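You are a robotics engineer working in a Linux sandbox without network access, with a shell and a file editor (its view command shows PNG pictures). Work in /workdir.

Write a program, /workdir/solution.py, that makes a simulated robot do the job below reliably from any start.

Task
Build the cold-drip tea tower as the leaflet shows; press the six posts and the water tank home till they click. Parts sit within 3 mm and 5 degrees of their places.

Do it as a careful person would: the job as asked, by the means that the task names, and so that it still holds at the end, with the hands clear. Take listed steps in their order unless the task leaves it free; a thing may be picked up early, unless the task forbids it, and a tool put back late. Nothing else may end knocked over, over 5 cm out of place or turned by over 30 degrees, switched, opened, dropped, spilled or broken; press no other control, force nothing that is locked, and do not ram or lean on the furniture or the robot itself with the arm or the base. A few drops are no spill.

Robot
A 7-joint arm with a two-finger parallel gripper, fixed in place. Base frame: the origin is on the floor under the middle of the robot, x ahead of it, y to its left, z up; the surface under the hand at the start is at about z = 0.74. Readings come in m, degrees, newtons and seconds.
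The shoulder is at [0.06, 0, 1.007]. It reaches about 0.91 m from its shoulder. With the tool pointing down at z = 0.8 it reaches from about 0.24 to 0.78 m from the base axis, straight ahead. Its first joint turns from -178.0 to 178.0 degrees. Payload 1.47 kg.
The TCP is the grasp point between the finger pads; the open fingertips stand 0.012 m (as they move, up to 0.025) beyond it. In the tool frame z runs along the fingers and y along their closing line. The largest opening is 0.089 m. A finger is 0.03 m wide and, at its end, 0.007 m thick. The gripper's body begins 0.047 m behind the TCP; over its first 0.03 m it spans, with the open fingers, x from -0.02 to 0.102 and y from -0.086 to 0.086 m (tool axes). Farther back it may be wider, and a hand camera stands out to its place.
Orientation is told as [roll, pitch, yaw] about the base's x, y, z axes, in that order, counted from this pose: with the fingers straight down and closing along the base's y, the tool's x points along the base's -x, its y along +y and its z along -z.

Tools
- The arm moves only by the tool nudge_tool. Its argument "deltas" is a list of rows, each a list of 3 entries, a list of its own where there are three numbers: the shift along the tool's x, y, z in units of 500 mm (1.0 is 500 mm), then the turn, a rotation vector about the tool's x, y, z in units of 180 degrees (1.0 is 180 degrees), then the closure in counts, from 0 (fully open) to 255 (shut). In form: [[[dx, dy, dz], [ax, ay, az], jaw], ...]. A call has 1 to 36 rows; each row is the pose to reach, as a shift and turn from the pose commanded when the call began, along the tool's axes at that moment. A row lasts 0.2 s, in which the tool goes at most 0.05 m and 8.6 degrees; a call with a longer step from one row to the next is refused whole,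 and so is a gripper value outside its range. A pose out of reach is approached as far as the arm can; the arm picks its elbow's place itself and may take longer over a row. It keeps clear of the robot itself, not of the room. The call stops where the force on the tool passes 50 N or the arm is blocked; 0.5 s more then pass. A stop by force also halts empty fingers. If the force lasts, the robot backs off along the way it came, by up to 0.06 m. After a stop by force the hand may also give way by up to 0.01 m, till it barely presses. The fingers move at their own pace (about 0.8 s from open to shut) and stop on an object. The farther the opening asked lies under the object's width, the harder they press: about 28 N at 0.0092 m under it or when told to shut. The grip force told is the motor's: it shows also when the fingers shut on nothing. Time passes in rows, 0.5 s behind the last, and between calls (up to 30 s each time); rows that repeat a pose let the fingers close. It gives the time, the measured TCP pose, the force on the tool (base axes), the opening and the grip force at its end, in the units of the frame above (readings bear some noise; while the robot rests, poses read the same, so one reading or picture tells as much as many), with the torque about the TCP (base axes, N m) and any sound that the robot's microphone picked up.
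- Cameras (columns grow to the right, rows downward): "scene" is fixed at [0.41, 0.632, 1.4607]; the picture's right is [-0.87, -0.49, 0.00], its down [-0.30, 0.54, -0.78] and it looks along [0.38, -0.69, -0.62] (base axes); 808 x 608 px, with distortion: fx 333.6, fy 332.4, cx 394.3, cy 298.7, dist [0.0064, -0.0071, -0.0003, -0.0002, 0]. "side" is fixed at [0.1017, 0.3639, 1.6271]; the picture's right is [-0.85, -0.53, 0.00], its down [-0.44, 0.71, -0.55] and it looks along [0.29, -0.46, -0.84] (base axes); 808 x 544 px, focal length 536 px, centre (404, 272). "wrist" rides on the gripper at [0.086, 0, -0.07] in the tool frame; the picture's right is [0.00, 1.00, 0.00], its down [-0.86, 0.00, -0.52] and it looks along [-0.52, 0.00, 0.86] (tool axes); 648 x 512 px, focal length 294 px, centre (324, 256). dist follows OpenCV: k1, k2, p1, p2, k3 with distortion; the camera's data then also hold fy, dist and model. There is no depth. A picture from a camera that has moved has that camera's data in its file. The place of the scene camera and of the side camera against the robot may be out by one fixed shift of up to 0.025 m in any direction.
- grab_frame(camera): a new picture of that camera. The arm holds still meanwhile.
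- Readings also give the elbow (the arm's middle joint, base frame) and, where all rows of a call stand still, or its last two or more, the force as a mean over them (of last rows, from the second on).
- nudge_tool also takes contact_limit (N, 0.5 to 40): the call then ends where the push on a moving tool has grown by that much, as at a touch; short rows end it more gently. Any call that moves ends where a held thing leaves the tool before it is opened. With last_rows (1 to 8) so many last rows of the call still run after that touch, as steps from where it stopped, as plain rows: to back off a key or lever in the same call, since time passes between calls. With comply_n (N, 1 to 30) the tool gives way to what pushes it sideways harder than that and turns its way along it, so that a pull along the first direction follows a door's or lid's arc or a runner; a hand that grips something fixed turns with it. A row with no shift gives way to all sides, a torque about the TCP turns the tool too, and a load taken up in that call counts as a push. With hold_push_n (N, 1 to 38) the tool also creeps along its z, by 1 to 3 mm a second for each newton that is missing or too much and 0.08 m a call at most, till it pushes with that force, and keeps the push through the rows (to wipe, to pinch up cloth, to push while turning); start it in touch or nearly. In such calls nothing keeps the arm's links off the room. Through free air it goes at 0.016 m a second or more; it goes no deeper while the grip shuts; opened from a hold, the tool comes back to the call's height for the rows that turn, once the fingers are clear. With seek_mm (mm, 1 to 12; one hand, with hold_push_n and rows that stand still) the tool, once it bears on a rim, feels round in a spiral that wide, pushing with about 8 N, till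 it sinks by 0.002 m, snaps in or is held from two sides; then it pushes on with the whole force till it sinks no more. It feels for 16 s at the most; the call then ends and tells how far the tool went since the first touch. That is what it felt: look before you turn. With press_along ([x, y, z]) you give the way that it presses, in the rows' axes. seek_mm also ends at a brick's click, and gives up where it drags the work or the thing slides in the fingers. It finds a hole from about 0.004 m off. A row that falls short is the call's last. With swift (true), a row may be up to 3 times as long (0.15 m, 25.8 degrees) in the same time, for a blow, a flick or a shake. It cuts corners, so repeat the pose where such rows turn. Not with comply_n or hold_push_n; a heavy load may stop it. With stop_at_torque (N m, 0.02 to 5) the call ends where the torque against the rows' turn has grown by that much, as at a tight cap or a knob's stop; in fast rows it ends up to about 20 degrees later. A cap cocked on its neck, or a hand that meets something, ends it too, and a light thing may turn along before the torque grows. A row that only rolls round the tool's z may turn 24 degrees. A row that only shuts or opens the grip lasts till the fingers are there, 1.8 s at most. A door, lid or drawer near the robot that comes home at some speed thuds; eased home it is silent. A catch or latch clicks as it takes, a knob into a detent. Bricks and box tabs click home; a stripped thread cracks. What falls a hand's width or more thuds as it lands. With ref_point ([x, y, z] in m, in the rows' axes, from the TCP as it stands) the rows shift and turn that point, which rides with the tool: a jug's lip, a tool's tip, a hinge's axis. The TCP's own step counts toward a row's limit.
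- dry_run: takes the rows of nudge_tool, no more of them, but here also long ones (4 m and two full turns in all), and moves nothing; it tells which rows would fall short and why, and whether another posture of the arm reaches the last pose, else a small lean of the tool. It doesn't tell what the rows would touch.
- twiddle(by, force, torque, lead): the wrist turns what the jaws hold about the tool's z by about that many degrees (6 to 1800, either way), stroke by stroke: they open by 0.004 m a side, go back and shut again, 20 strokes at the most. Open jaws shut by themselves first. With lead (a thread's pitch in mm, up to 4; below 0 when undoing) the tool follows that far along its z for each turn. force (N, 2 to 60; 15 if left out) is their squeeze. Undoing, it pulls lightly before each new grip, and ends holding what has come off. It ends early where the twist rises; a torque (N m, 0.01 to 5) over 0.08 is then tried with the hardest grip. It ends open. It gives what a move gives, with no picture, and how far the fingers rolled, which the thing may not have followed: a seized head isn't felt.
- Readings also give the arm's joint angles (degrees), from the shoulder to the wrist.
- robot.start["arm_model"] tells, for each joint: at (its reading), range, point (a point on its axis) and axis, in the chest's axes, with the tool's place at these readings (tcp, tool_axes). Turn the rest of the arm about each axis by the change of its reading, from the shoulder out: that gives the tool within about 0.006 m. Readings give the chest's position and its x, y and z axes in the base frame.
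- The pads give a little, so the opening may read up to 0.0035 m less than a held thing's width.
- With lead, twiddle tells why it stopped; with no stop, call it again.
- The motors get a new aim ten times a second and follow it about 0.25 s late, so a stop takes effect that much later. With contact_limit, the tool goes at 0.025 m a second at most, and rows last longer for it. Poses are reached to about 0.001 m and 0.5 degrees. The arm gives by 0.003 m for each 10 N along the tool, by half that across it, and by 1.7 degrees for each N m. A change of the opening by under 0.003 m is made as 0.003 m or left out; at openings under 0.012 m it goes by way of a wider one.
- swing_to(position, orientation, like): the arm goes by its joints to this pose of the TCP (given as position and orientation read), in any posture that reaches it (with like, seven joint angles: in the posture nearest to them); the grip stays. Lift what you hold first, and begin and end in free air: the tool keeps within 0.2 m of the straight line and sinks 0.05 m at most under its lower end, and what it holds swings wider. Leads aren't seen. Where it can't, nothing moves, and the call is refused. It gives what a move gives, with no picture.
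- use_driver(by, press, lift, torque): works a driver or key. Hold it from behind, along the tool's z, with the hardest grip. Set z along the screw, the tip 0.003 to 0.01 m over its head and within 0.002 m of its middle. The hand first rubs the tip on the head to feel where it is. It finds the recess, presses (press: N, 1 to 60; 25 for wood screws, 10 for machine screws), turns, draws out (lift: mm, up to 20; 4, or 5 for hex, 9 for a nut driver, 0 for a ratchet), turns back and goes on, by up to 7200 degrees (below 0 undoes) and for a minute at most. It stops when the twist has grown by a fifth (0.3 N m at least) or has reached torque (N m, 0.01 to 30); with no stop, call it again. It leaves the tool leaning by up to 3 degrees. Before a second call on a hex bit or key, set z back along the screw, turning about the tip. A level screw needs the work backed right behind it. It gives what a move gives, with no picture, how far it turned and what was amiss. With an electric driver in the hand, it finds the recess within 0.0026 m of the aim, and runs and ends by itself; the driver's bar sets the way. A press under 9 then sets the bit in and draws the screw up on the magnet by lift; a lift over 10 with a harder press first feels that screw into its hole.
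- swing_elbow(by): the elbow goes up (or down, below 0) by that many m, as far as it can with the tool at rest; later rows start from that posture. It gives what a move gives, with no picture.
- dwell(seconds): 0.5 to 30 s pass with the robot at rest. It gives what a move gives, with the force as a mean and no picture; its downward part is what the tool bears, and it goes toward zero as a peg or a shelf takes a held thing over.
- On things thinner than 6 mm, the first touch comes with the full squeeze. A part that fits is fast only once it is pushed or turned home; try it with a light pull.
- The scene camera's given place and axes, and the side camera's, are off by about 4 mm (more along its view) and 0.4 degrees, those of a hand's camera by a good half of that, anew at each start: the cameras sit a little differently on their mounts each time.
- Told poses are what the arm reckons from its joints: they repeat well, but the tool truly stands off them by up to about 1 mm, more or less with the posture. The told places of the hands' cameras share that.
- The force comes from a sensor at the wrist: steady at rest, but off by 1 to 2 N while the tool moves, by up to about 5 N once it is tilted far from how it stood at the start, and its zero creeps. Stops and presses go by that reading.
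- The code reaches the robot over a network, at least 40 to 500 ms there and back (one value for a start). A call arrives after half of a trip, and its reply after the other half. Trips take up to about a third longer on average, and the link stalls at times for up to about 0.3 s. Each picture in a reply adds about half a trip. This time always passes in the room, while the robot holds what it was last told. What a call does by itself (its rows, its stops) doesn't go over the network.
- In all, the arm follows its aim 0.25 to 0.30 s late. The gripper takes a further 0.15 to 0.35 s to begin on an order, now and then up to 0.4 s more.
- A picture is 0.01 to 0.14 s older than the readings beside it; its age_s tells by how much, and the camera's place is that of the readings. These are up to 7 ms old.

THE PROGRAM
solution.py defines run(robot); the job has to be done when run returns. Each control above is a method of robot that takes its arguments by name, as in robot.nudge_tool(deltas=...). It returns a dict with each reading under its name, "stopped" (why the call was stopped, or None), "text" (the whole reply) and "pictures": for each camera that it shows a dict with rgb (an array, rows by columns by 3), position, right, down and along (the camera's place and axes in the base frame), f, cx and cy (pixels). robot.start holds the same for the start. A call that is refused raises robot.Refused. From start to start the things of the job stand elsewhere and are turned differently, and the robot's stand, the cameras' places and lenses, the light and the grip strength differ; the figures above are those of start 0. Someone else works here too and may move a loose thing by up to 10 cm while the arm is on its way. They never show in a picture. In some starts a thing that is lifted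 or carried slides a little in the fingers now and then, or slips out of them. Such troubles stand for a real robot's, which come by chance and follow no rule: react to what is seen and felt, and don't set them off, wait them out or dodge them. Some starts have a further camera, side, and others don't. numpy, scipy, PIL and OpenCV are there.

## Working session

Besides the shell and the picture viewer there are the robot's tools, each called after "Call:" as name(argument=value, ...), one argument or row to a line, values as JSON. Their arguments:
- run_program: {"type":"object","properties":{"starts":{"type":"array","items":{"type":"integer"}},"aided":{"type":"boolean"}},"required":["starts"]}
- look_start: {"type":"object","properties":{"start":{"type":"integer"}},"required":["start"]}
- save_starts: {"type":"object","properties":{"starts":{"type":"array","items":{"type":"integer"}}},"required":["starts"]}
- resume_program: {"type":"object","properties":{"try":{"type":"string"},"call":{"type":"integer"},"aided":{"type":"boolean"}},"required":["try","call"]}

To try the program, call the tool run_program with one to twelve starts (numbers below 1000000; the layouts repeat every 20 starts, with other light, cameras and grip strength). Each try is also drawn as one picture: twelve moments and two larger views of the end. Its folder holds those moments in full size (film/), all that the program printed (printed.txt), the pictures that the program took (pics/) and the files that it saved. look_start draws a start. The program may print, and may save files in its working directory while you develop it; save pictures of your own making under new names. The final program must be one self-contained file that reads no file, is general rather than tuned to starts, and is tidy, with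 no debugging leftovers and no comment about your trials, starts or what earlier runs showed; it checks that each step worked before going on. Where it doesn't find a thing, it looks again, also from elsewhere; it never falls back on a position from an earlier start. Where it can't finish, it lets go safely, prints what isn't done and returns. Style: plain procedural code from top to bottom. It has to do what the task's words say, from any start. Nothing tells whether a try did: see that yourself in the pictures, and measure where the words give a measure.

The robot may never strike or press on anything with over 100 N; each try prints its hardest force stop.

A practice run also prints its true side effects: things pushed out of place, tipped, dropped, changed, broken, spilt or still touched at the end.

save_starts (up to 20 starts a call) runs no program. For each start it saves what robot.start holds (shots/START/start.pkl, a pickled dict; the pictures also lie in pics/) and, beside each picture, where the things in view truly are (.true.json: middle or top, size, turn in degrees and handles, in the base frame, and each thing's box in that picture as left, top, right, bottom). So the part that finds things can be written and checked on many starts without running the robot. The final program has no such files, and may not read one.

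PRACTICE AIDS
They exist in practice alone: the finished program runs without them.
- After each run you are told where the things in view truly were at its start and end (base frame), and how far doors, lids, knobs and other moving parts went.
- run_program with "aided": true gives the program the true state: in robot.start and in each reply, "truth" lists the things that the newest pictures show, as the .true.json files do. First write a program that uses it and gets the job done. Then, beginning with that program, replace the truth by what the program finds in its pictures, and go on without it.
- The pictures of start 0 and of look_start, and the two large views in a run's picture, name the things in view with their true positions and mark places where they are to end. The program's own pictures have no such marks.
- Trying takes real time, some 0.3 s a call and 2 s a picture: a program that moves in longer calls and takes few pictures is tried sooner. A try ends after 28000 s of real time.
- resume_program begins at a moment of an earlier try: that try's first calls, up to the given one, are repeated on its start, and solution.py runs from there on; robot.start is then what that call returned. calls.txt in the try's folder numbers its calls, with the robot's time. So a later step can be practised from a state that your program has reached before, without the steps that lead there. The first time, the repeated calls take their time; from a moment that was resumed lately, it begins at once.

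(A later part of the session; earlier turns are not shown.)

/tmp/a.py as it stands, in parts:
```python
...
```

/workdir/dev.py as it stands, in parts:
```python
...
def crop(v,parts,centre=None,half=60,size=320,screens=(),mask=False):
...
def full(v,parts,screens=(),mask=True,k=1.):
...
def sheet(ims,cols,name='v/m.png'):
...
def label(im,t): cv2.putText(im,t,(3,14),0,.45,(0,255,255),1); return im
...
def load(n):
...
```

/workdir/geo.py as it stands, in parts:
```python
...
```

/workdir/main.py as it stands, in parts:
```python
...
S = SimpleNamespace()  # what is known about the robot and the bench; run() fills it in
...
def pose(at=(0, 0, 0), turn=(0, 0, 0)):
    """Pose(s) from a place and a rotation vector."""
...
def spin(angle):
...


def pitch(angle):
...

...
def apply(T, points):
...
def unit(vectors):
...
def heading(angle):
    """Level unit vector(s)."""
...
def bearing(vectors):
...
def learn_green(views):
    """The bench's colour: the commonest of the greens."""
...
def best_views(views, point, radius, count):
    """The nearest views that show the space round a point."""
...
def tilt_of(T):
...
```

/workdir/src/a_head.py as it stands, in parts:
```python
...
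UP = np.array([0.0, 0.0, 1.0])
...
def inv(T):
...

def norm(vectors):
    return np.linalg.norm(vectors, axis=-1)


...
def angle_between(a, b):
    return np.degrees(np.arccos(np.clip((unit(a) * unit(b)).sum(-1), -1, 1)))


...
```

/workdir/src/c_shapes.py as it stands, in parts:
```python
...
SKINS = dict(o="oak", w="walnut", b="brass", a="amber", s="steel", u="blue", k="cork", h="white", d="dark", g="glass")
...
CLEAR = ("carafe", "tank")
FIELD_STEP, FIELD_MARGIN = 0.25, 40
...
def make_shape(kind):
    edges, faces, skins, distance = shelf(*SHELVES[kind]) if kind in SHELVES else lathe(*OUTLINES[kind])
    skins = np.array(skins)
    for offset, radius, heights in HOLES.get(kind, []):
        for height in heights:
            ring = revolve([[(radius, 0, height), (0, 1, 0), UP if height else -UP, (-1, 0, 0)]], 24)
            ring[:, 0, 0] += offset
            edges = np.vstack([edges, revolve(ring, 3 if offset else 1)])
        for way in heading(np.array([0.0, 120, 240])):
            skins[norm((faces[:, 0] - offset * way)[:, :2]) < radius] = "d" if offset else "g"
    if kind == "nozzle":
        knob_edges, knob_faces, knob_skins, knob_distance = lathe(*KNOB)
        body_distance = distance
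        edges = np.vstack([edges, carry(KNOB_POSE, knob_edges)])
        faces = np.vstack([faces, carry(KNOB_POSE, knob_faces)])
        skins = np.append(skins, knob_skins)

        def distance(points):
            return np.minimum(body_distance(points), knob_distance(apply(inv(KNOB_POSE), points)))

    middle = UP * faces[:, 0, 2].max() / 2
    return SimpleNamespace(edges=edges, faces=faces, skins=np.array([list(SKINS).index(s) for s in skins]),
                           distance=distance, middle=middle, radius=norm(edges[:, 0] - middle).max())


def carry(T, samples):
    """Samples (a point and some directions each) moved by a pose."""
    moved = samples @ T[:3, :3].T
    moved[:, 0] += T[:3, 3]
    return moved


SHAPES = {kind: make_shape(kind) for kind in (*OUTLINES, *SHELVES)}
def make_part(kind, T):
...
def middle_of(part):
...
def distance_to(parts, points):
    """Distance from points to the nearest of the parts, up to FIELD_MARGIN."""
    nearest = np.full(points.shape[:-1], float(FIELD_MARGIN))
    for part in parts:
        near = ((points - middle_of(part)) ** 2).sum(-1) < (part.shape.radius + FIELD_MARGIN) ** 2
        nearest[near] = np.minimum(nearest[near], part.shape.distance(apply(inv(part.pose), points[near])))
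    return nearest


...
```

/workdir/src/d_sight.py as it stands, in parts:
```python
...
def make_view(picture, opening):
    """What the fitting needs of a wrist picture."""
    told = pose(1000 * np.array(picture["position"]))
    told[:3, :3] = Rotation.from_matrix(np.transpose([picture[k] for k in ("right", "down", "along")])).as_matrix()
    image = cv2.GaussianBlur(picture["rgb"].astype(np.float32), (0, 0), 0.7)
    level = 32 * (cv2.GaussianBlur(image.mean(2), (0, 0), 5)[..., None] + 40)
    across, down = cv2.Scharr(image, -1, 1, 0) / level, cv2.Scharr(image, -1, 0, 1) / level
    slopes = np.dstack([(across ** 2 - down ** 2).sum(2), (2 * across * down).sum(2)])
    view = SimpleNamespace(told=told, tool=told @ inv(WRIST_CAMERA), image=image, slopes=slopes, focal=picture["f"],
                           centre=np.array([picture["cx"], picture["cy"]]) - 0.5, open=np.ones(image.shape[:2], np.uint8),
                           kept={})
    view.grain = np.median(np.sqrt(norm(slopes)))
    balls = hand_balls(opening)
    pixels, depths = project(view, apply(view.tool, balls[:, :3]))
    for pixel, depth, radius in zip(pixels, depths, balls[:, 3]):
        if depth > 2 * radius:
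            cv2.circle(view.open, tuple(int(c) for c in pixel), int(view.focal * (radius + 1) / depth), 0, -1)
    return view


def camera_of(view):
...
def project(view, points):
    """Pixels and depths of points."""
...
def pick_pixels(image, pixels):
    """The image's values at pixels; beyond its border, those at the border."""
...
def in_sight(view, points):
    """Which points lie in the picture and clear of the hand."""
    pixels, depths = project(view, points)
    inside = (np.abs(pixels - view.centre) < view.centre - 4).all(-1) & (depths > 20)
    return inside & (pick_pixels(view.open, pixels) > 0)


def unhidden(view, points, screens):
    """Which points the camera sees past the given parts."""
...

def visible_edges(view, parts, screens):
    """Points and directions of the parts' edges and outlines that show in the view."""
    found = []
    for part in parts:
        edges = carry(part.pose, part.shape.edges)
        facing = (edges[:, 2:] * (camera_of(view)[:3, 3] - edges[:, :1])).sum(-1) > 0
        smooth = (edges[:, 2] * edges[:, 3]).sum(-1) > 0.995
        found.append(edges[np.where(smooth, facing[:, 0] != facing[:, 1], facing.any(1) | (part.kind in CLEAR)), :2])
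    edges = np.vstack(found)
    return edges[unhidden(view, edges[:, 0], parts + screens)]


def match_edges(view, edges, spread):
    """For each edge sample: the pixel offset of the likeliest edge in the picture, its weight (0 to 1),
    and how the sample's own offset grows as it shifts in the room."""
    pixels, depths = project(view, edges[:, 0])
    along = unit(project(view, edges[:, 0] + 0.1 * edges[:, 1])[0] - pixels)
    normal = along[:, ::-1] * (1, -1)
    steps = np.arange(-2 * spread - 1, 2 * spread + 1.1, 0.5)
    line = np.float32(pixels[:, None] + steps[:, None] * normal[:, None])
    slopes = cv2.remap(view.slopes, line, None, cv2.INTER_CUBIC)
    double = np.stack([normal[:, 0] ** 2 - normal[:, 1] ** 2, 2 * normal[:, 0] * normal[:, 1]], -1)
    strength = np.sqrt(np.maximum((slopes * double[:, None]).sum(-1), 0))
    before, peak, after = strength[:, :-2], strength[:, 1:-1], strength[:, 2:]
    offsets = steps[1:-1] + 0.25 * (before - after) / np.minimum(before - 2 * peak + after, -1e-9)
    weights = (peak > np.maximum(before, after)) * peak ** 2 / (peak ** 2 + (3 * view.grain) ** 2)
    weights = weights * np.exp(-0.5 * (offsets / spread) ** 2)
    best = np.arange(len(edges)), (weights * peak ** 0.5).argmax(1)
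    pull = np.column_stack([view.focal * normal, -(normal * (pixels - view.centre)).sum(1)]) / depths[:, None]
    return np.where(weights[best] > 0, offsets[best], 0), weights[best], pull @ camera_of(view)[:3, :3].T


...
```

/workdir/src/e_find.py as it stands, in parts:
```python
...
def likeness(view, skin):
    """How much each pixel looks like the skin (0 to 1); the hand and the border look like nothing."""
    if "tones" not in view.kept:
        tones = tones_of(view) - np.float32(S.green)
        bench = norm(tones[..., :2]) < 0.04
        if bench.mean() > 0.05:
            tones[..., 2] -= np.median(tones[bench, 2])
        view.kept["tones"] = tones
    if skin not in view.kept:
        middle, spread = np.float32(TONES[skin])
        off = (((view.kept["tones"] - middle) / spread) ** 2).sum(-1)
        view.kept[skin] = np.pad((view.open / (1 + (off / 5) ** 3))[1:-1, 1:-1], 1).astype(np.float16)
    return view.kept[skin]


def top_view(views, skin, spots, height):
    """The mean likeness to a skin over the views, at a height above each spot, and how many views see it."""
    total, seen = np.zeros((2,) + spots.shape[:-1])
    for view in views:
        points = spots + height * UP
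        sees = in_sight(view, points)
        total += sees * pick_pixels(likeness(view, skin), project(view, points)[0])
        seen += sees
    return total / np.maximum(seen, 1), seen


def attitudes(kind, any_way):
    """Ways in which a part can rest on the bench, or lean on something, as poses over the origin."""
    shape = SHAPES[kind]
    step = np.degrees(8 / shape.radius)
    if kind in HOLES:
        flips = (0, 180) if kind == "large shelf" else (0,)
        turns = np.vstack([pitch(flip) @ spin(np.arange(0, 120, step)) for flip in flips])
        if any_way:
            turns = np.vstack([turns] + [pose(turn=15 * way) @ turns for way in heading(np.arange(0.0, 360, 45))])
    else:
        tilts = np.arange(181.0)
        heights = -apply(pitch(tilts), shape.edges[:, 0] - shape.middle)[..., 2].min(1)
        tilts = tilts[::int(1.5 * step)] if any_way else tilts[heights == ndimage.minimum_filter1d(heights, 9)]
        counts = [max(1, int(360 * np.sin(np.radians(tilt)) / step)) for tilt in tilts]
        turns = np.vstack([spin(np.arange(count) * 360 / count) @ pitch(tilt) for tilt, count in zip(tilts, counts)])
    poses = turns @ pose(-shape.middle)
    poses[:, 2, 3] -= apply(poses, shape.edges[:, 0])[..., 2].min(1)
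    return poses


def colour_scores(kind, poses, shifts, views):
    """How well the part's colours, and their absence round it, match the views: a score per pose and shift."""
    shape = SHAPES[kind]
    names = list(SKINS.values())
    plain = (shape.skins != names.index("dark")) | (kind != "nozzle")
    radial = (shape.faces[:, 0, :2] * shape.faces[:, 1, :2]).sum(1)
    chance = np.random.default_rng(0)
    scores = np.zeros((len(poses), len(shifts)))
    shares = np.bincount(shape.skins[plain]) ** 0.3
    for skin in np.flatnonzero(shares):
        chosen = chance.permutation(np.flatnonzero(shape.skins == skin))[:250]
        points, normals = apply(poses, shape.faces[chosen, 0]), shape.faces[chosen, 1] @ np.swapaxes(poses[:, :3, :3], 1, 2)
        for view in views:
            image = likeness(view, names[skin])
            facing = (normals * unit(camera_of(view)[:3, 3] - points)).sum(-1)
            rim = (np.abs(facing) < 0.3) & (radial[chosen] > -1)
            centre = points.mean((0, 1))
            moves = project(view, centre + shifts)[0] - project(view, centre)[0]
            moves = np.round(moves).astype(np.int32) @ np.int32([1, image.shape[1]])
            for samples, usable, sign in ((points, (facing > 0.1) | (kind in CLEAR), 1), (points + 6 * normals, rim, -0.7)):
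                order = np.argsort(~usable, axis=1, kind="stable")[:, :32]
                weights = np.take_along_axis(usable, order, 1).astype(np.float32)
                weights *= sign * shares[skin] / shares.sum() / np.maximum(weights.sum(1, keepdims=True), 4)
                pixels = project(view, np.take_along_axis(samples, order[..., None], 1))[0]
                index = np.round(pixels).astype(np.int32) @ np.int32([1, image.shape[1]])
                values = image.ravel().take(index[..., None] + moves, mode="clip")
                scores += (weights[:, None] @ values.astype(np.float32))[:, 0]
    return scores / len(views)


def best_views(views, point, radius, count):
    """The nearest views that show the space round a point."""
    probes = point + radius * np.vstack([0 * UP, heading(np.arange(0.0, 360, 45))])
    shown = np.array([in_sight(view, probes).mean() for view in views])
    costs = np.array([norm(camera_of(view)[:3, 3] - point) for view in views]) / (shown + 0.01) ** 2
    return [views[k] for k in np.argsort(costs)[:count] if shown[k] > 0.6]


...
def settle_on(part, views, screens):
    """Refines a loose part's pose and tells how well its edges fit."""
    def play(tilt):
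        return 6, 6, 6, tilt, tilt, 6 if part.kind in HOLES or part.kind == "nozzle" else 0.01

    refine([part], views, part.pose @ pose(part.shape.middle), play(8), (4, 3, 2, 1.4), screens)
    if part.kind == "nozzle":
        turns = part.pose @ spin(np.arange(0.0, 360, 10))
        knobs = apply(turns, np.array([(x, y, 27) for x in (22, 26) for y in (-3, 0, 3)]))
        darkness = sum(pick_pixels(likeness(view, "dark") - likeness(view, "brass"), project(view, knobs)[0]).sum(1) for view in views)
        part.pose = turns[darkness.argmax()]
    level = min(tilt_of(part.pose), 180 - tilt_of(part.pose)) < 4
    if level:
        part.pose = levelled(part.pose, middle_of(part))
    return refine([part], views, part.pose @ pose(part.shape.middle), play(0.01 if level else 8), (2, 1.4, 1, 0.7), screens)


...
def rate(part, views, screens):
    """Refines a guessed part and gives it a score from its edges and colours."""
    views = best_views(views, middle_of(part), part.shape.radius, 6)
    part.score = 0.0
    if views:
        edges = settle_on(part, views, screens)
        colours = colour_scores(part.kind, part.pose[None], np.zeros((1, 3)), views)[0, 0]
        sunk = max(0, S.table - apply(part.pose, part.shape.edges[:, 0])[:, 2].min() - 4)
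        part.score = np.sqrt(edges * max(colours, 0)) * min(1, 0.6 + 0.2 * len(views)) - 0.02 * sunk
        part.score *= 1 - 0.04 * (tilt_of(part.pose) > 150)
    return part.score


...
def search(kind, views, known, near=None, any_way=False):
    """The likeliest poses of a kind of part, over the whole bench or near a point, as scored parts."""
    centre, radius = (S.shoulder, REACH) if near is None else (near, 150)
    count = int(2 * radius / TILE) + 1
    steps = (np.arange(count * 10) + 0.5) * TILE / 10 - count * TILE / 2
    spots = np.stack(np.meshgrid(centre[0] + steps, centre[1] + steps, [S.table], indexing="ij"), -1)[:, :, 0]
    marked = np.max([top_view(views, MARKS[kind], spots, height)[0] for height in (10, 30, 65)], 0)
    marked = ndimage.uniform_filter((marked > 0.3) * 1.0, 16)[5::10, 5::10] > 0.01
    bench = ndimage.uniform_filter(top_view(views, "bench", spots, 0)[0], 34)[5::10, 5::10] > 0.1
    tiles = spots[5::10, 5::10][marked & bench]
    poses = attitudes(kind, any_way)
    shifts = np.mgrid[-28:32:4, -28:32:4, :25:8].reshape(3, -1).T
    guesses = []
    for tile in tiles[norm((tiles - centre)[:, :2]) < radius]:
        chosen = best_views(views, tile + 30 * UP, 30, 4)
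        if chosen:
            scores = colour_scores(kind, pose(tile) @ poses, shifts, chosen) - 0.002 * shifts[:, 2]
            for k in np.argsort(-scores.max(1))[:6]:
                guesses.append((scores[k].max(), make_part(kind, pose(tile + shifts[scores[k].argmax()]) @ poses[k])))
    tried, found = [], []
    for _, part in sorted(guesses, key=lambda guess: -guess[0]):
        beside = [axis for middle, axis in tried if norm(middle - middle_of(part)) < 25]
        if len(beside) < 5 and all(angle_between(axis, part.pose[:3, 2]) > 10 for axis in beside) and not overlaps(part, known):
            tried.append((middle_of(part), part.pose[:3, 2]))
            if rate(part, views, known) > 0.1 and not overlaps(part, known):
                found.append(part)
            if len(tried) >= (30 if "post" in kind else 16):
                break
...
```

View /workdir/v/m.png

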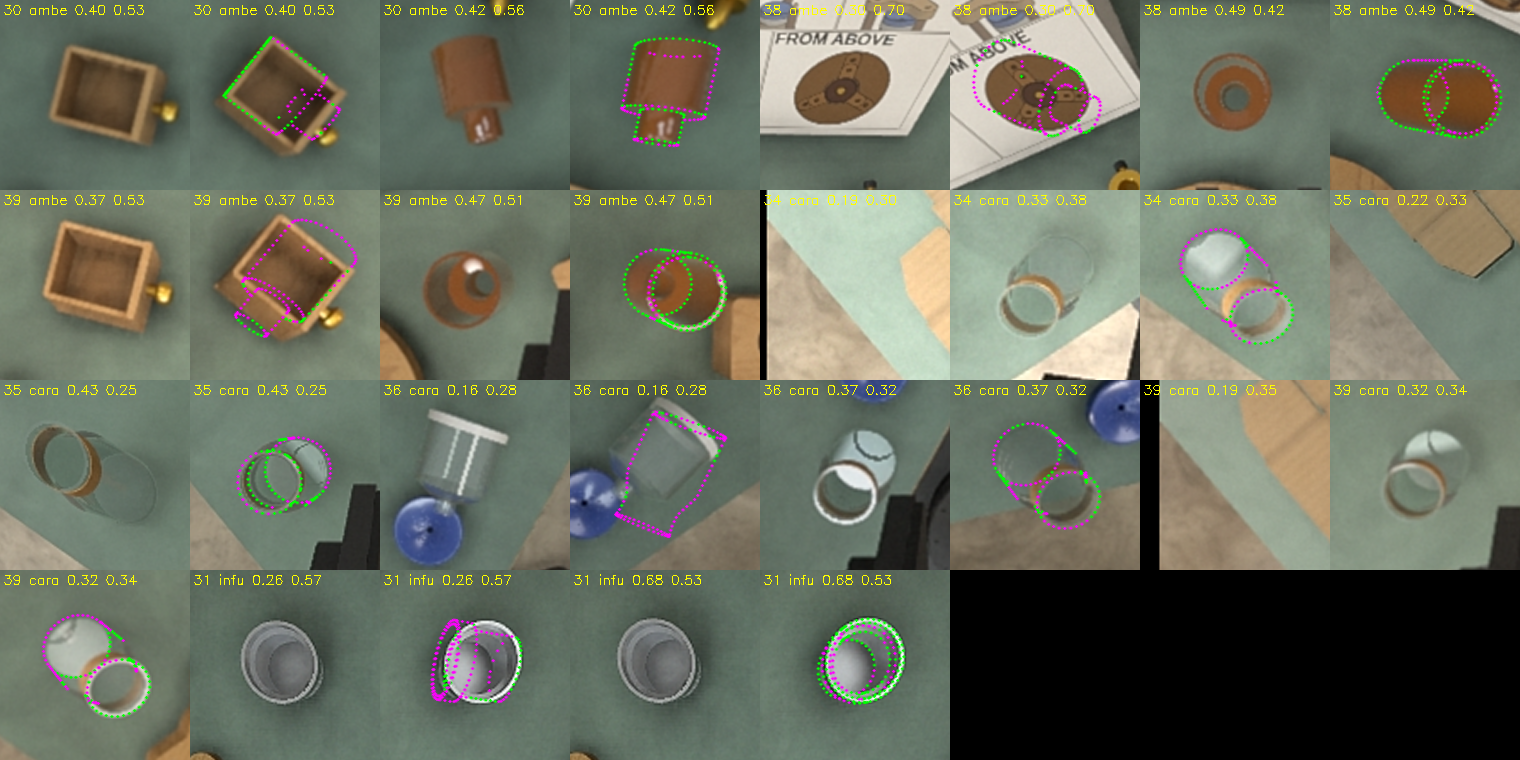

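```bash
cd /workdir; python - <<'E'
s=open('src/e_find.py').read()
a=s.index('def colour_scores'); b=s.index('def best_views')
s=s[:a]+'''def edge_likeness(view):
    """How much each pixel looks like an edge (0 to 1), in a layer for each of eight directions."""
    if "edges" not in view.kept:
        square = np.maximum(view.slopes @ np.float32(heading(np.arange(0.0, 360, 45))[:, :2].T), 0).transpose(2, 0, 1)
        clear = cv2.erode(np.pad(view.open[1:-1, 1:-1], 1), np.ones((3, 3)))
        view.kept["edges"] = (clear * square / (square + (4 * view.grain) ** 2)).astype(np.float16)
    return view.kept["edges"]


def sweep(view, image, points, usable, shifts, layers=0):
    """The image's mean over some of the usable points of each pose, for each shift of that pose."""
    def index(pixels):
        return np.round(pixels).astype(np.int32) @ np.int32([1, image.shape[-1]])

    order = np.argsort(~usable, axis=1, kind="stable")[:, :32]
    centre = points.mean((0, 1))
    moves = index(project(view, centre + shifts)[0] - project(view, centre)[0])
    places = np.take_along_axis(index(project(view, points)[0]) + np.int32(layers * view.open.size), order, 1)
    weights = np.take_along_axis(usable, order, 1).astype(np.float32)
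    values = image.ravel().take(places[..., None] + moves, mode="clip").astype(np.float32)
    return (weights[:, None] @ values)[:, 0] / np.maximum(weights.sum(1, keepdims=True), 4)


def colour_scores(kind, poses, shifts, views):
    """How well the part's colours, and their absence round it, match the views: a score per pose and shift."""
    shape = SHAPES[kind]
    names = list(SKINS.values())
    shares = np.bincount(shape.skins) ** 0.3
    scores = 0
    for skin in np.flatnonzero(shares):
        faces = np.random.default_rng(0).permutation(shape.faces[shape.skins == skin])[:250]
        points, normals = apply(poses, faces[:, 0]), faces[:, 1] @ np.swapaxes(poses[:, :3, :3], 1, 2)
        outer = (faces[:, 0, :2] * faces[:, 1, :2]).sum(1) > -1
        for view in views:
            image = likeness(view, names[skin])
            facing = (normals * unit(camera_of(view)[:3, 3] - points)).sum(-1)
            within = sweep(view, image, points, (facing > 0.1) | (kind in CLEAR), shifts)
            beyond = sweep(view, image, points + 6 * normals, (np.abs(facing) < 0.3) & outer, shifts)
            scores = scores + shares[skin] * (within - 0.7 * beyond)
    return np.maximum(scores, 0) / shares.sum() / len(views)


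def edge_scores(kind, poses, shifts, views):
    """How well the part's edges match the views: a score per pose and shift."""
    edges = carry(poses[:, None], np.random.default_rng(0).permutation(SHAPES[kind].edges)[:1200])
    scores = 0
    for view in views:
        along = project(view, edges[..., 0, :] + edges[..., 1, :])[0] - project(view, edges[..., 0, :])[0]
        layers = np.round(bearing(along) / 22.5 + 4) % 8
        scores = scores + sweep(view, edge_likeness(view), edges[..., 0, :], facing_edges(view, kind, edges), shifts, layers)
    return scores / len(views)


'''+s[b:]
s=s.replace('''            scores = colour_scores(kind, pose(tile) @ poses, shifts, chosen) - 0.002 * shifts[:, 2]
            for k in np.argsort(-scores.max(1))[:6]:
                guesses.append((scores[k].max(), make_part(kind, pose(tile + shifts[scores[k].argmax()]) @ poses[k])))
''','''            scores = colour_scores(kind, pose(tile) @ poses, shifts, chosen)
            if scores.max() > 0.15:
                scores = np.sqrt(scores * edge_scores(kind, pose(tile) @ poses, shifts, chosen)) - 0.002 * shifts[:, 2]
                for k in {0, *np.argsort(-scores.max(1))[:6]}:
                    guesses.append((scores[k].max(), make_part(kind, pose(tile + shifts[scores[k].argmax()]) @ poses[k])))
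''')
s=s.replace("np.sqrt(edges * max(colours, 0))","np.sqrt(edges * colours)")
open('src/e_find.py','w').write(s)
s=open('src/d_sight.py').read()
a=s.index('def visible_edges'); b=s.index('def match_edges')
s=s[:a]+'''def facing_edges(view, kind, edges):
    """Which edge samples are on the outline, or on a side that faces the camera."""
    facing = (edges[..., 2:, :] * (camera_of(view)[:3, 3] - edges[..., :1, :])).sum(-1) > 0
    smooth = (edges[..., 2, :] * edges[..., 3, :]).sum(-1) > 0.995
    return np.where(smooth, facing[..., 0] != facing[..., 1], facing.any(-1) | (kind in CLEAR))


def visible_edges(view, parts, screens):
    """Points and directions of the parts' edges and outlines that show in the view."""
    edges = [carry(part.pose, part.shape.edges) for part in parts]
    edges = np.vstack([own[facing_edges(view, part.kind, own), :2] for part, own in zip(parts, edges)])
    return edges[unhidden(view, edges[:, 0], parts + screens)]


'''+s[b:]
open('src/d_sight.py','w').write(s)
s=open('src/c_shapes.py').read()
s=s.replace('''    moved = samples @ T[:3, :3].T
    moved[:, 0] += T[:3, 3]
''','''    moved = samples @ np.swapaxes(T[..., :3, :3], -1, -2)
    moved[..., 0, :] += T[..., :3, 3]
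''')
open('src/c_shapes.py','w').write(s)
E
export OMP_NUM_THREADS=1 OPENBLAS_NUM_THREADS=1; (python a.py 30 31 32 33 34 > o1.txt &  python a.py 35 36 37 38 39 > o2.txt; wait); cat o1.txt o2.txt
```

```text
Still running in the background as job /tmp/bash_jobs.1000/6974ab02cd78 (pid 2609).
```

```bash
cd /workdir; cat o1.txt o2.txt
```

```text
30 154s  |foot 0.77 > 0.20- |larg 0.62 > 0.26[small] |smal 0.43 > 0.27- |dish 0.70 > 0.13- |lid 0.65 > 0.34- |thic 0.55 0.54 0.53 > 0.34- |thin 0.51 0.50 0.28- > 0.28- |infu 0.57 > 0.26- |nozz 0.38(14,137) > 0.25- |ambe 0.51- > 0.47 |cara 0.31 > 0.22- |tank 0.46(1,27) > 0.23-
31 172s  |foot 0.86 > 0.25- |larg 0.68 > 0.33[small] |smal 0.76 > 0.27- |dish 0.66 > 0.27(36,11) |lid 0.67 > 0.35- |thic 0.63 0.61 0.60 > 0.29- |thin 0.61 0.59 0.50 > 0.31- |infu 0.62 > 0.30- |nozz 0.71 > 0.27- |ambe 0.52 > 0.42- |cara 0.45 > 0.29[tank] |tank 0.54 > 0.21-
32 162s  |foot 0.83 > 0.23- |larg 0.71 > 0.32[small] |smal 0.73 > 0.28- |dish 0.68 > 0.19- |lid 0.67 > 0.29- |thic 0.62 0.55 0.54 > 0.27[thin ] |thin 0.54 0.50 0.48 > 0.32- |infu 0.66 > 0.32(13,88) |nozz 0.64 > 0.27- |ambe 0.55 > 0.39- |cara 0.37 > 0.22- |tank 0.52 > 0.21-
33 132s  |foot 0.81 > 0.23- |larg 0.72 > 0.32[small] |smal 0.74 > 0.27- |dish 0.71 > 0.35(22,22) |lid 0.70 > 0.33- |thic 0.64 0.58 0.57 > 0.28[thin ] |thin 0.62 0.53 0.52 > 0.31- |infu 0.67 > 0.28(31,81) |nozz 0.53(21,180) > 0.29- |ambe 0.50 > 0.46- |cara 0.36 > 0.30[tank] |tank 0.55 > 0.30-
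34 146s  |foot 0.83 > 0.24- |larg 0.68 > 0.28[small] |smal 0.72 > 0.24- |dish 0.31 > 0.13- |lid 0.71 > 0.31- |thic 0.60 0.59 0.54 > 0.28[thin ] |thin 0.62 0.57 0.52 > 0.32- |infu 0.64 > 0.36- |nozz 0.65 > 0.28- |ambe 0.52 > 0.47- |cara 0.37 > 0.21- |tank 0.45(6,22) > 0.21-
35 160s  |foot 0.80 > 0.23- |larg 0.69 > 0.34[small] |smal 0.75 > 0.24- |dish 0.73 > 0.32(23,18) |lid 0.71 > 0.31- |thic 0.63 0.63 0.60 > 0.38- |thin 0.62 0.59 0.58 > 0.36- |infu 0.67 > 0.23- |nozz 0.68 > 0.27- |ambe 0.53 > 0.46- |cara 0.32 > 0.25- |tank 0.55 > 0.26-
36 163s  |foot 0.84 > 0.23[large] |larg 0.71 > 0.30[small] |smal 0.69 > 0.29- |dish 0.65 |lid 0.70 > 0.30- |thic 0.59 0.58 0.58 > 0.26- |thin 0.57 0.56 0.28- > 0.28- |infu 0.69 > 0.33- |nozz 0.56 > 0.31- |ambe 0.51 > 0.42- |cara 0.37 > 0.21- |tank 0.48 > 0.23-
37 128s  |foot 0.82 > 0.25- |larg 0.65 > 0.33[small] |smal 0.73 > 0.25- |dish 0.71 > 0.20- |lid 0.70 > 0.30- |thic 0.60 0.53 0.36(16,0) > 0.33[thin ] |thin 0.64 0.53(4,0) 0.31- > 0.30- |infu 0.64 > 0.31(20,84) |nozz 0.66 > 0.19- |ambe 0.49 > 0.42- |cara 0.40 > 0.22[tank] |tank 0.51(14,150) > 0.25-
38 127s  |foot 0.83 > 0.23- |larg 0.67 > 0.33[small] |smal 0.72 > 0.27- |dish 0.72 |lid 0.70 > 0.34- |thic 0.63 0.56 0.56 > 0.31[thin ] |thin 0.62 0.57 0.52 > 0.29- |infu 0.65 > 0.23- |nozz 0.61 > 0.30- |ambe 0.47- > 0.47- |cara 0.36 > 0.22- |tank 0.53 > 0.29-
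39 139s  |foot 0.79 > 0.24- |larg 0.69 > 0.31[small] |smal 0.69 > 0.27- |dish 0.67 > 0.18[lid] |lid 0.68 > 0.30- |thic 0.58 0.58 0.55 > 0.26- |thin 0.52 0.49 0.27- > 0.27- |infu 0.60 > 0.32- |nozz 0.65 > 0.26- |ambe 0.49 > 0.42- |cara 0.35 > 0.21- |tank 0.50 > 0.27-
```

```bash
cd /workdir; python - <<'E'
s=open('src/e_find.py').read()
s=s.replace("shares = np.bincount(shape.skins) ** 0.3","shares = np.bincount(shape.skins[shape.skins != names.index(\"dark\")]) ** 0.3")
s=s.replace('''        tilts = np.arange(181.0)
        heights = -apply(pitch(tilts), shape.edges[:, 0] - shape.middle)[..., 2].min(1)''','''        tilts = np.arange(181.0)
        heights = -apply(pitch(tilts) @ spin(90), shape.edges[:, 0] - shape.middle)[..., 2].min(1)''')
s=s.replace("@ pitch(tilt) for tilt, count in zip(tilts, counts)])","@ pitch(tilt) for tilt, count in zip(tilts, counts)]) @ spin(90)")
s=s.replace('''                for k in {0, *np.argsort(-scores.max(1))[:6]}:
                    guesses.append((scores[k].max(), make_part(kind, pose(tile + shifts[scores[k].argmax()]) @ poses[k])))
''','''                scores *= scores == ndimage.maximum_filter(scores.reshape(-1, 15, 15, 4), (1, 9, 9, 7)).reshape(scores.shape)
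                for best in {scores[0].argmax(), *np.argsort(-scores, None)[:8]}:
                    turn, shift = divmod(best, len(shifts))
                    guesses.append((scores[turn, shift], make_part(kind, pose(tile + shifts[shift]) @ poses[turn])))
''')
open('src/e_find.py','w').write(s)
E
export OMP_NUM_THREADS=1 OPENBLAS_NUM_THREADS=1; python -m cProfile -s tottime a.py 30 | head -32
```

```text
30 143s  |foot 0.78 > 0.22- |larg 0.62 > 0.26[small] |smal 0.42 > 0.28- |dish 0.75 > 0.16- |lid 0.61 > 0.34- |thic 0.59 0.53 0.53 > 0.32- |thin 0.51 0.49 0.44 > 0.30- |infu 0.56 > 0.27- |nozz 0.46(16,153) > 0.24- |ambe 0.51- > 0.49 |cara 0.30 > 0.22- |tank 0.46(1,27) > 0.26-
         12001370 function calls (11985242 primitive calls) in 144.065 seconds

   Ordered by: internal time

   ncalls  tottime  percall  cumtime  percall filename:lineno(function)
   371421   41.202    0.000   41.202    0.000 {method 'astype' of 'numpy.ndarray' objects}
   332836   18.784    0.000   18.784    0.000 {method 'reduce' of 'numpy.ufunc' objects}
    18872   18.672    0.001   18.672    0.001 {method 'take' of 'numpy.ndarray' objects}
   122455   13.291    0.000   13.560    0.000 main.py:374(project)
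    18834    8.526    0.000   81.434    0.004 main.py:559(sweep)
     9390    4.238    0.000   10.228    0.001 main.py:403(facing_edges)
    21819    4.139    0.000    4.175    0.000 main.py:304(carry)
    14492    2.763    0.000   11.862    0.001 main.py:322(distance_to)
      697    2.642    0.004   45.076    0.065 main.py:592(edge_scores)
    14080    2.553    0.000    4.980    0.000 main.py:417(match_edges)
    20901    2.500    0.000    2.500    0.000 {method 'ravel' of 'numpy.ndarray' objects}
     1432    1.768    0.001   60.463    0.042 main.py:573(colour_scores)
       48    1.336    0.028    9.885    0.206 main.py:519(top_view)
    33072    1.233    0.000    1.773    0.000 main.py:382(pick_pixels)
    32200    1.224    0.000    5.654    0.000 main.py:388(in_sight)
   139623    0.916    0.000    1.114    0.000 main.py:47(apply)
    20963    0.887    0.000    0.887    0.000 {method 'argsort' of 'numpy.ndarray' objects}
    14080    0.884    0.000    0.884    0.000 {remap}
     9170    0.857    0.000    2.310    0.000 main.py:504(likeness)
    48647    0.822    0.000    1.100    0.000 main.py:244(distance)
     7040    0.813    0.000   13.008    0.002 main.py:395(unhidden)
    37668    0.811    0.000    1.185    0.000 main.py:561(index)
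    15460    0.682    0.000    0.682    0.000 main.py:75(bearing)
     2100    0.682    0.000    0.682    0.000 {built-in method scipy.ndimage._nd_image.min_or_max_filter1d}
    76464    0.494    0.000    1.689    0.000 _linalg.py:2623(norm)
    13110    0.418    0.000    0.906    0.000 main.py:254(flat_distance)
```

```bash
cd /workdir; python - <<'E'
s=open('src/e_find.py').read()
a=s.index('def edge_likeness'); b=s.index('def best_views')
s=s[:a]+'''def edge_likeness(view):
    """How much each pixel looks like an edge (0 to 255), in a layer for each of eight directions."""
    if "edges" not in view.kept:
        square = np.maximum(view.slopes @ np.float32(heading(np.arange(0.0, 360, 45))[:, :2].T), 0).transpose(2, 0, 1)
        view.kept["edges"] = np.ascontiguousarray(255 * square / (square + (4 * view.grain) ** 2), np.uint8) * view.open
    return view.kept["edges"]


def some_of(samples, usable):
    """Up to 32 usable samples for each pose, and which of the 32 are real."""
    order = np.argsort(~usable, axis=1, kind="stable")[:, :32]
    return samples[order], np.take_along_axis(usable, order, 1)


def sweep(view, image, points, real, shifts, layers=0):
    """The image's mean (0 to 1) over the real points of each pose, for each shift of that pose."""
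    def index(pixels):
        return np.round(pixels).astype(int) @ (1, image.shape[-1])

    moves = index(project(view, points[0, 0] + shifts)[0] - project(view, points[0, 0])[0])
    places = np.where(real, index(project(view, points)[0]) + layers * view.open.size, -image.size)
    totals = image.take(places[..., None] + moves, mode="clip").sum(1, np.uint16)
    return totals / (255 * np.maximum(real.sum(1, keepdims=True), 4))


def colour_scores(kind, poses, shifts, views):
    """How well the part's colours, and their absence round it, match the views: a score per pose and shift."""
    shape = SHAPES[kind]
    shares = np.bincount(shape.skins[shape.skins != list(SKINS).index("d")]) ** 0.3
    scores = 0
    for skin in np.flatnonzero(shares):
        points, normals = shape.faces[np.flatnonzero(shape.skins == skin)[:250]].transpose(1, 0, 2)
        outer = dot(points[:, :2], normals[:, :2]) > -1
        for view in views:
            image = likeness(view, list(SKINS.values())[skin])
            facing = unit(eye_in(poses, view)) @ normals.T
            within, real = some_of(points, (facing > 0.1) | (kind in CLEAR))
            scores = scores + shares[skin] * sweep(view, image, apply(poses, within), real, shifts)
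            beyond, real = some_of(points + 6 * normals, (np.abs(facing) < 0.3) & outer)
            scores = scores - 0.7 * shares[skin] * sweep(view, image, apply(poses, beyond), real, shifts)
    return np.maximum(scores, 0) / shares.sum() / len(views)


def edge_scores(kind, poses, shifts, views):
    """How well the part's edges match the views: a score per pose and shift."""
    scores = 0
    for view in views:
        edges, real = some_of(SHAPES[kind].edges, facing_edges(view, kind, poses))
        points = apply(poses, edges[:, :, 0])
        along = project(view, apply(poses, edges[:, :, 0] + edges[:, :, 1]))[0] - project(view, points)[0]
        layers = np.round(bearing(along) / 22.5 + 4).astype(int) % 8
        scores = scores + sweep(view, edge_likeness(view), points, real, shifts, layers)
    return scores / len(views)


'''+s[b:]
s=s.replace('''(0 to 1); the hand and the border look like nothing."""''','''(0 to 255); the hand and the border look like nothing."""''')
s=s.replace('''        off = (((view.kept["tones"] - middle) / spread) ** 2).sum(-1)
        view.kept[skin] = np.pad((view.open / (1 + (off / 5) ** 3))[1:-1, 1:-1], 1).astype(np.float16)''','''        off = cv2.transform(((view.kept["tones"] - middle) / spread) ** 2, np.full((1, 3), 0.2))
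        view.kept[skin] = np.uint8(255 / (1 + off * off * off)) * view.open''')
s=s.replace("return total / np.maximum(seen, 1), seen","return total / 255 / np.maximum(seen, 1), seen")
s=s.replace('''darkness = sum(pick_pixels(likeness(view, "dark") - likeness(view, "brass"), project(view, knobs)[0]).sum(1) for view in views)''','''darkness = sum(sweep(view, likeness(view, "dark"), knobs, knobs[..., 0] < np.inf, np.zeros((1, 3))) for view in views)''')
s=s.replace(":25:8]",":17:8]").replace("15, 15, 4), (1, 9, 9, 7)","15, 15, 3), (1, 9, 9, 5)")
open('src/e_find.py','w').write(s)
s=open('src/d_sight.py').read()
a=s.index('def facing_edges'); b=s.index('def match_edges')
s=s[:a]+'''def eye_in(poses, view):
    """The camera's place in the frame of each pose."""
    return (inv(poses) @ camera_of(view))[..., :3, 3]


def facing_edges(view, kind, poses):
    """Which of a part's edge samples are on its outline, or on a side that faces the camera."""
    points, _, one, other = SHAPES[kind].edges.transpose(1, 0, 2)
    first, second = (eye_in(poses, view) @ normals.T > dot(points, normals) for normals in (one, other))
    return np.where(dot(one, other) > 0.995, first != second, first | second | (kind in CLEAR))


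def visible_edges(view, parts, screens):
    """Points and directions of the parts' edges and outlines that show in the view."""
    edges = np.vstack([carry(part.pose, part.shape.edges[facing_edges(view, part.kind, part.pose), :2]) for part in parts])
    return edges[unhidden(view, edges[:, 0], parts + screens)]


'''+s[b:]
s=s.replace("open=np.ones(image.shape[:2], np.uint8),\n                           kept={})","kept={},\n                           open=np.pad(np.ones_like(picture[\"rgb\"][4:-4, 4:-4, 0]), 4))")
s=s.replace('''    inside = (np.abs(pixels - view.centre) < view.centre - 4).all(-1) & (depths > 20)
    return inside & (pick_pixels(view.open, pixels) > 0)''','''    return (depths > 20) & (pick_pixels(view.open, pixels) > 0)''')
s=s.replace("(slopes * double[:, None]).sum(-1)","dot(slopes, double[:, None])").replace("-(normal * (pixels - view.centre)).sum(1)","-dot(normal, pixels - view.centre)")
open('src/d_sight.py','w').write(s)
s=open('src/c_shapes.py').read()
s=s.replace('''    moved = samples @ np.swapaxes(T[..., :3, :3], -1, -2)
    moved[..., 0, :] += T[..., :3, 3]
''','''    moved = samples @ T[:3, :3].T
    moved[:, 0] += T[:3, 3]
''')
s=s.replace("near = ((points - middle_of(part)) ** 2).sum(-1) < (part.shape.radius + FIELD_MARGIN) ** 2","near = norm(points - middle_of(part)) < part.shape.radius + FIELD_MARGIN")
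s=s.replace('''    middle = UP * faces[:, 0, 2].max() / 2
    return SimpleNamespace(edges=edges, faces=faces, skins=np.array([list(SKINS).index(s) for s in skins]),
                           distance=distance, middle=middle, radius=norm(edges[:, 0] - middle).max())''','''    middle = UP * faces[:, 0, 2].max() / 2
    chance = np.random.default_rng(0)
    order = chance.permutation(len(faces))
    return SimpleNamespace(edges=chance.permutation(edges), faces=faces[order], distance=distance, middle=middle,
                           skins=np.array([list(SKINS).index(s) for s in skins[order]]),
                           radius=norm(edges[:, 0] - middle).max())''')
open('src/c_shapes.py','w').write(s)
s=open('src/a_head.py').read()
s=s.replace('''def norm(vectors):
    return np.linalg.norm(vectors, axis=-1)
''','''def dot(a, b):
    return np.einsum("...i,...i", a, b)


def norm(vectors):
    return np.sqrt(dot(vectors, vectors))
''').replace("np.clip((unit(a) * unit(b)).sum(-1), -1, 1)","np.clip(dot(unit(a), unit(b)), -1, 1)")
open('src/a_head.py','w').write(s)
E
export OMP_NUM_THREADS=1 OPENBLAS_NUM_THREADS=1; python -m cProfile -s tottime a.py 30 | head -22
```

```text
30 54s  |foot 0.71 > 0.21- |larg 0.62 > 0.24[small] |smal 0.48 > 0.26- |dish 0.76 > 0.19- |lid 0.63 > 0.35- |thic 0.58 0.52 0.51 > 0.33- |thin 0.50 0.49 0.45 > 0.30- |infu 0.55 > 0.37(22,74) |nozz 0.46(16,153) > 0.25- |ambe 0.51- > 0.49 |cara 0.31 > 0.24[tank] |tank 0.47(1,27) > 0.24-
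         12713193 function calls (12697063 primitive calls) in 55.355 seconds

   Ordered by: internal time

   ncalls  tottime  percall  cumtime  percall filename:lineno(function)
    18672    8.617    0.000   20.107    0.001 main.py:574(sweep)
    18710    8.495    0.000    8.495    0.000 {method 'take' of 'numpy.ndarray' objects}
   121792    5.335    0.000    5.528    0.000 main.py:381(project)
   194878    2.692    0.000    2.692    0.000 {built-in method numpy._core._multiarray_umath.c_einsum}
    14457    2.624    0.000    9.498    0.001 main.py:329(distance_to)
    14128    2.397    0.000    4.683    0.000 main.py:427(match_edges)
    95517    2.294    0.000    2.294    0.000 {method 'reduce' of 'numpy.ufunc' objects}
    32785    1.215    0.000    1.757    0.000 main.py:389(pick_pixels)
   156396    1.164    0.000    1.402    0.000 main.py:47(apply)
    20728    1.101    0.000    1.101    0.000 {method 'argsort' of 'numpy.ndarray' objects}
    14128    0.960    0.000    0.960    0.000 {remap}
     7064    0.882    0.000   10.611    0.002 main.py:401(unhidden)
     1417    0.835    0.001   19.737    0.014 main.py:585(colour_scores)
    47827    0.834    0.000    1.109    0.000 main.py:248(distance)
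     9003    0.783    0.000    0.897    0.000 main.py:514(likeness)
    91288    0.763    0.000    1.448    0.000 _linalg.py:557(inv)
```

```bash
cd /workdir; export OMP_NUM_THREADS=1 OPENBLAS_NUM_THREADS=1; (python a.py 31 32 33 34 23 24 25 > o1.txt &  python a.py 35 36 37 38 39 26 29 > o2.txt; wait); cat o1.txt o2.txt; cat > a2.py <<'E'
from dev import *
GT=pickle.load(open('gt.pkl','rb'))
ims=[]
for n,k in ((30,'nozzle'),(24,'nozzle'),(30,'tank'),(34,'tank'),(37,'tank'),(23,'tank'),(26,'tank'),(29,'tank')):
    vs,_=load(n); vs=[v for v in vs if v.tag!='foot']; S.mount_error=GT[n][1]; learn_green(vs)
    f=[make_part(*a) for a in pickle.load(open(f'found{n}.pkl','rb'))]
    p=[p for p in f if p.kind==k][0]
    bv=best_views(vs,middle_of(p),40,6)
    for i,v in enumerate((bv*4)[:2]):
      for ps in ([],[p]): ims.append(label(crop(v,ps,middle_of(p),half=45 if k=='nozzle' else 70,size=190),'%d %s %.0f'%(n,k[:4],tilt_of(p.pose))))
sheet(ims,8)
E
python a2.py
```

```text
31 55s  |foot 0.79 > 0.25- |larg 0.64 > 0.39[small] |smal 0.73 > 0.28- |dish 0.73 > 0.36(23,0) |lid 0.67 > 0.35- |thic 0.65 0.62 0.58 > 0.34[thin ] |thin 0.61 0.60 0.49 > 0.39- |infu 0.61 > 0.38(22,85) |nozz 0.73 > 0.24- |ambe 0.48 > 0.45- |cara 0.45 > 0.32[tank] |tank 0.55 > 0.22-
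32 54s  |foot 0.76 > 0.23- |larg 0.66 > 0.36[small] |smal 0.70 > 0.30[large] |dish 0.74 > 0.33(22,0) |lid 0.69 > 0.30- |thic 0.61 0.57 0.54 > 0.31- |thin 0.54 0.51 0.47 > 0.33- |infu 0.63 > 0.37(19,82) |nozz 0.65 > 0.25- |ambe 0.50 > 0.42- |cara 0.38 > 0.26- |tank 0.51 > 0.20-
33 47s  |foot 0.77 > 0.25- |larg 0.68 > 0.36[small] |smal 0.70 > 0.25- |dish 0.74 > 0.28(21,12) |lid 0.68 > 0.35- |thic 0.64 0.57 0.56 > 0.33[thin ] |thin 0.62 0.52 0.47 > 0.32- |infu 0.66 > 0.32(25,78) |nozz 0.70 > 0.27- |ambe 0.49- > 0.45- |cara 0.38 > 0.30[tank] |tank 0.53 > 0.24-
34 56s  |foot 0.79 > 0.25- |larg 0.65 > 0.35[small] |smal 0.69 > 0.24- |dish 0.35 > 0.12- |lid 0.70 > 0.31- |thic 0.60 0.59 0.55 > 0.28[thin ] |thin 0.61 0.56 0.54 > 0.31- |infu 0.58 > 0.34- |nozz 0.69 > 0.28- |ambe 0.51 > 0.47- |cara 0.36 > 0.20- |tank 0.48(6,22) > 0.21-
23 55s  |foot 0.81 > 0.25- |larg 0.70 > 0.37[small] |smal 0.70 > 0.24- |dish 0.76 |lid 0.69 > 0.36- |thic 0.65 0.61 0.57 > 0.40- |thin 0.65 0.62 0.60 > 0.36- |infu 0.60 > 0.43(18,90) |nozz 0.63 > 0.29- |ambe 0.51- > 0.50 |cara 0.37 > 0.29[tank] |tank 0.52(11,98) > 0.24-
24 55s  |foot 0.77 > 0.23[large] |larg 0.68 > 0.30[small] |smal 0.71 > 0.25- |dish 0.47(6,161) |lid 0.51 > 0.33- |thic 0.68 0.57 0.54 > 0.31[thin ] |thin 0.69 0.64 0.57 > 0.36- |infu 0.67 > 0.31- |nozz 0.63 > 0.29- |ambe 0.59 > 0.38- |cara 0.32[tank] > 0.32 |tank 0.25- > 0.24-
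25 53s  |foot 0.74 > 0.24- |larg 0.68 > 0.27[small] |smal 0.58 > 0.26- |dish 0.79 > 0.25(32,158) |lid 0.76 > 0.37- |thic 0.60 0.58 0.51 > 0.32- |thin 0.61 0.47 0.44 > 0.34- |infu 0.55 > 0.25- |nozz 0.73 > 0.27[lid] |ambe 0.48 > 0.48- |cara 0.33 > 0.20- |tank 0.24- > 0.22-
35 52s  |foot 0.75 > 0.23- |larg 0.65 > 0.37[small] |smal 0.70 > 0.24- |dish 0.77 |lid 0.70 > 0.31- |thic 0.63 0.61 0.57 > 0.37- |thin 0.62 0.59 0.54 > 0.34- |infu 0.66 > 0.31(24,69) |nozz 0.70 > 0.25- |ambe 0.51 > 0.43- |cara 0.34 > 0.25- |tank 0.55 > 0.27-
36 53s  |foot 0.79 > 0.23- |larg 0.65 > 0.36[small] |smal 0.67 > 0.26- |dish 0.70 > 0.28(34,10) |lid 0.69 > 0.34- |thic 0.60 0.59 0.59 > 0.26[thin ] |thin 0.59 0.58 0.57 > 0.31- |infu 0.62 > 0.24- |nozz 0.57 > 0.26- |ambe 0.52 > 0.36- |cara 0.36 > 0.24- |tank 0.49 > 0.25-
37 45s  |foot 0.78 > 0.24- |larg 0.64 > 0.35[small] |smal 0.70 > 0.25- |dish 0.74 |lid 0.68 > 0.33- |thic 0.61 0.59 0.50 > 0.31[thin ] |thin 0.63 0.63 0.59 > 0.32- |infu 0.62 > 0.22- |nozz 0.69 > 0.27- |ambe 0.45 > 0.41- |cara 0.39 > 0.24[tank] |tank 0.48(14,150) > 0.24-
38 49s  |foot 0.77 > 0.25- |larg 0.65 > 0.36[small] |smal 0.69 > 0.24- |dish 0.78 > 0.22- |lid 0.69 > 0.36- |thic 0.64 0.56 0.54 > 0.32[thin ] |thin 0.62 0.56 0.51 > 0.31- |infu 0.64 > 0.21- |nozz 0.64 > 0.34(28,63) |ambe 0.49 > 0.49- |cara 0.38 > 0.25- |tank 0.53 > 0.26-
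39 52s  |foot 0.75 > 0.22- |larg 0.69 > 0.35[small] |smal 0.68 > 0.23- |dish 0.72 > 0.12- |lid 0.67 > 0.33- |thic 0.59 0.57 0.57 > 0.28- |thin 0.53 0.52 0.47 > 0.30- |infu 0.59 > 0.35- |nozz 0.65 > 0.24- |ambe 0.49 > 0.44- |cara 0.34 > 0.22- |tank 0.50 > 0.31-
26 54s  |foot 0.79 > 0.26- |larg 0.70 > 0.37[small] |smal 0.70 > 0.26- |dish 0.78 |lid 0.73 > 0.33- |thic 0.68 0.64 0.61 > 0.32[thin ] |thin 0.67 0.64 0.64 > 0.31- |infu 0.65 > 0.40(25,81) |nozz 0.72 > 0.26- |ambe 0.40- > 0.39- |cara 0.33[tank] > 0.20- |tank 0.25- > 0.24-
29 52s  |foot 0.78 > 0.24- |larg 0.66 > 0.22- |smal 0.33 > 0.27- |dish 0.37(1,18) > 0.28(18,171) |lid 0.45 > 0.32- |thic 0.62 0.58 0.44 > 0.29- |thin 0.66 0.64 0.53 > 0.33- |infu 0.58 > 0.44(20,75) |nozz 0.68 > 0.24- |ambe 0.49 > 0.40- |cara 0.36 > 0.27- |tank 0.49 > 0.22-
```

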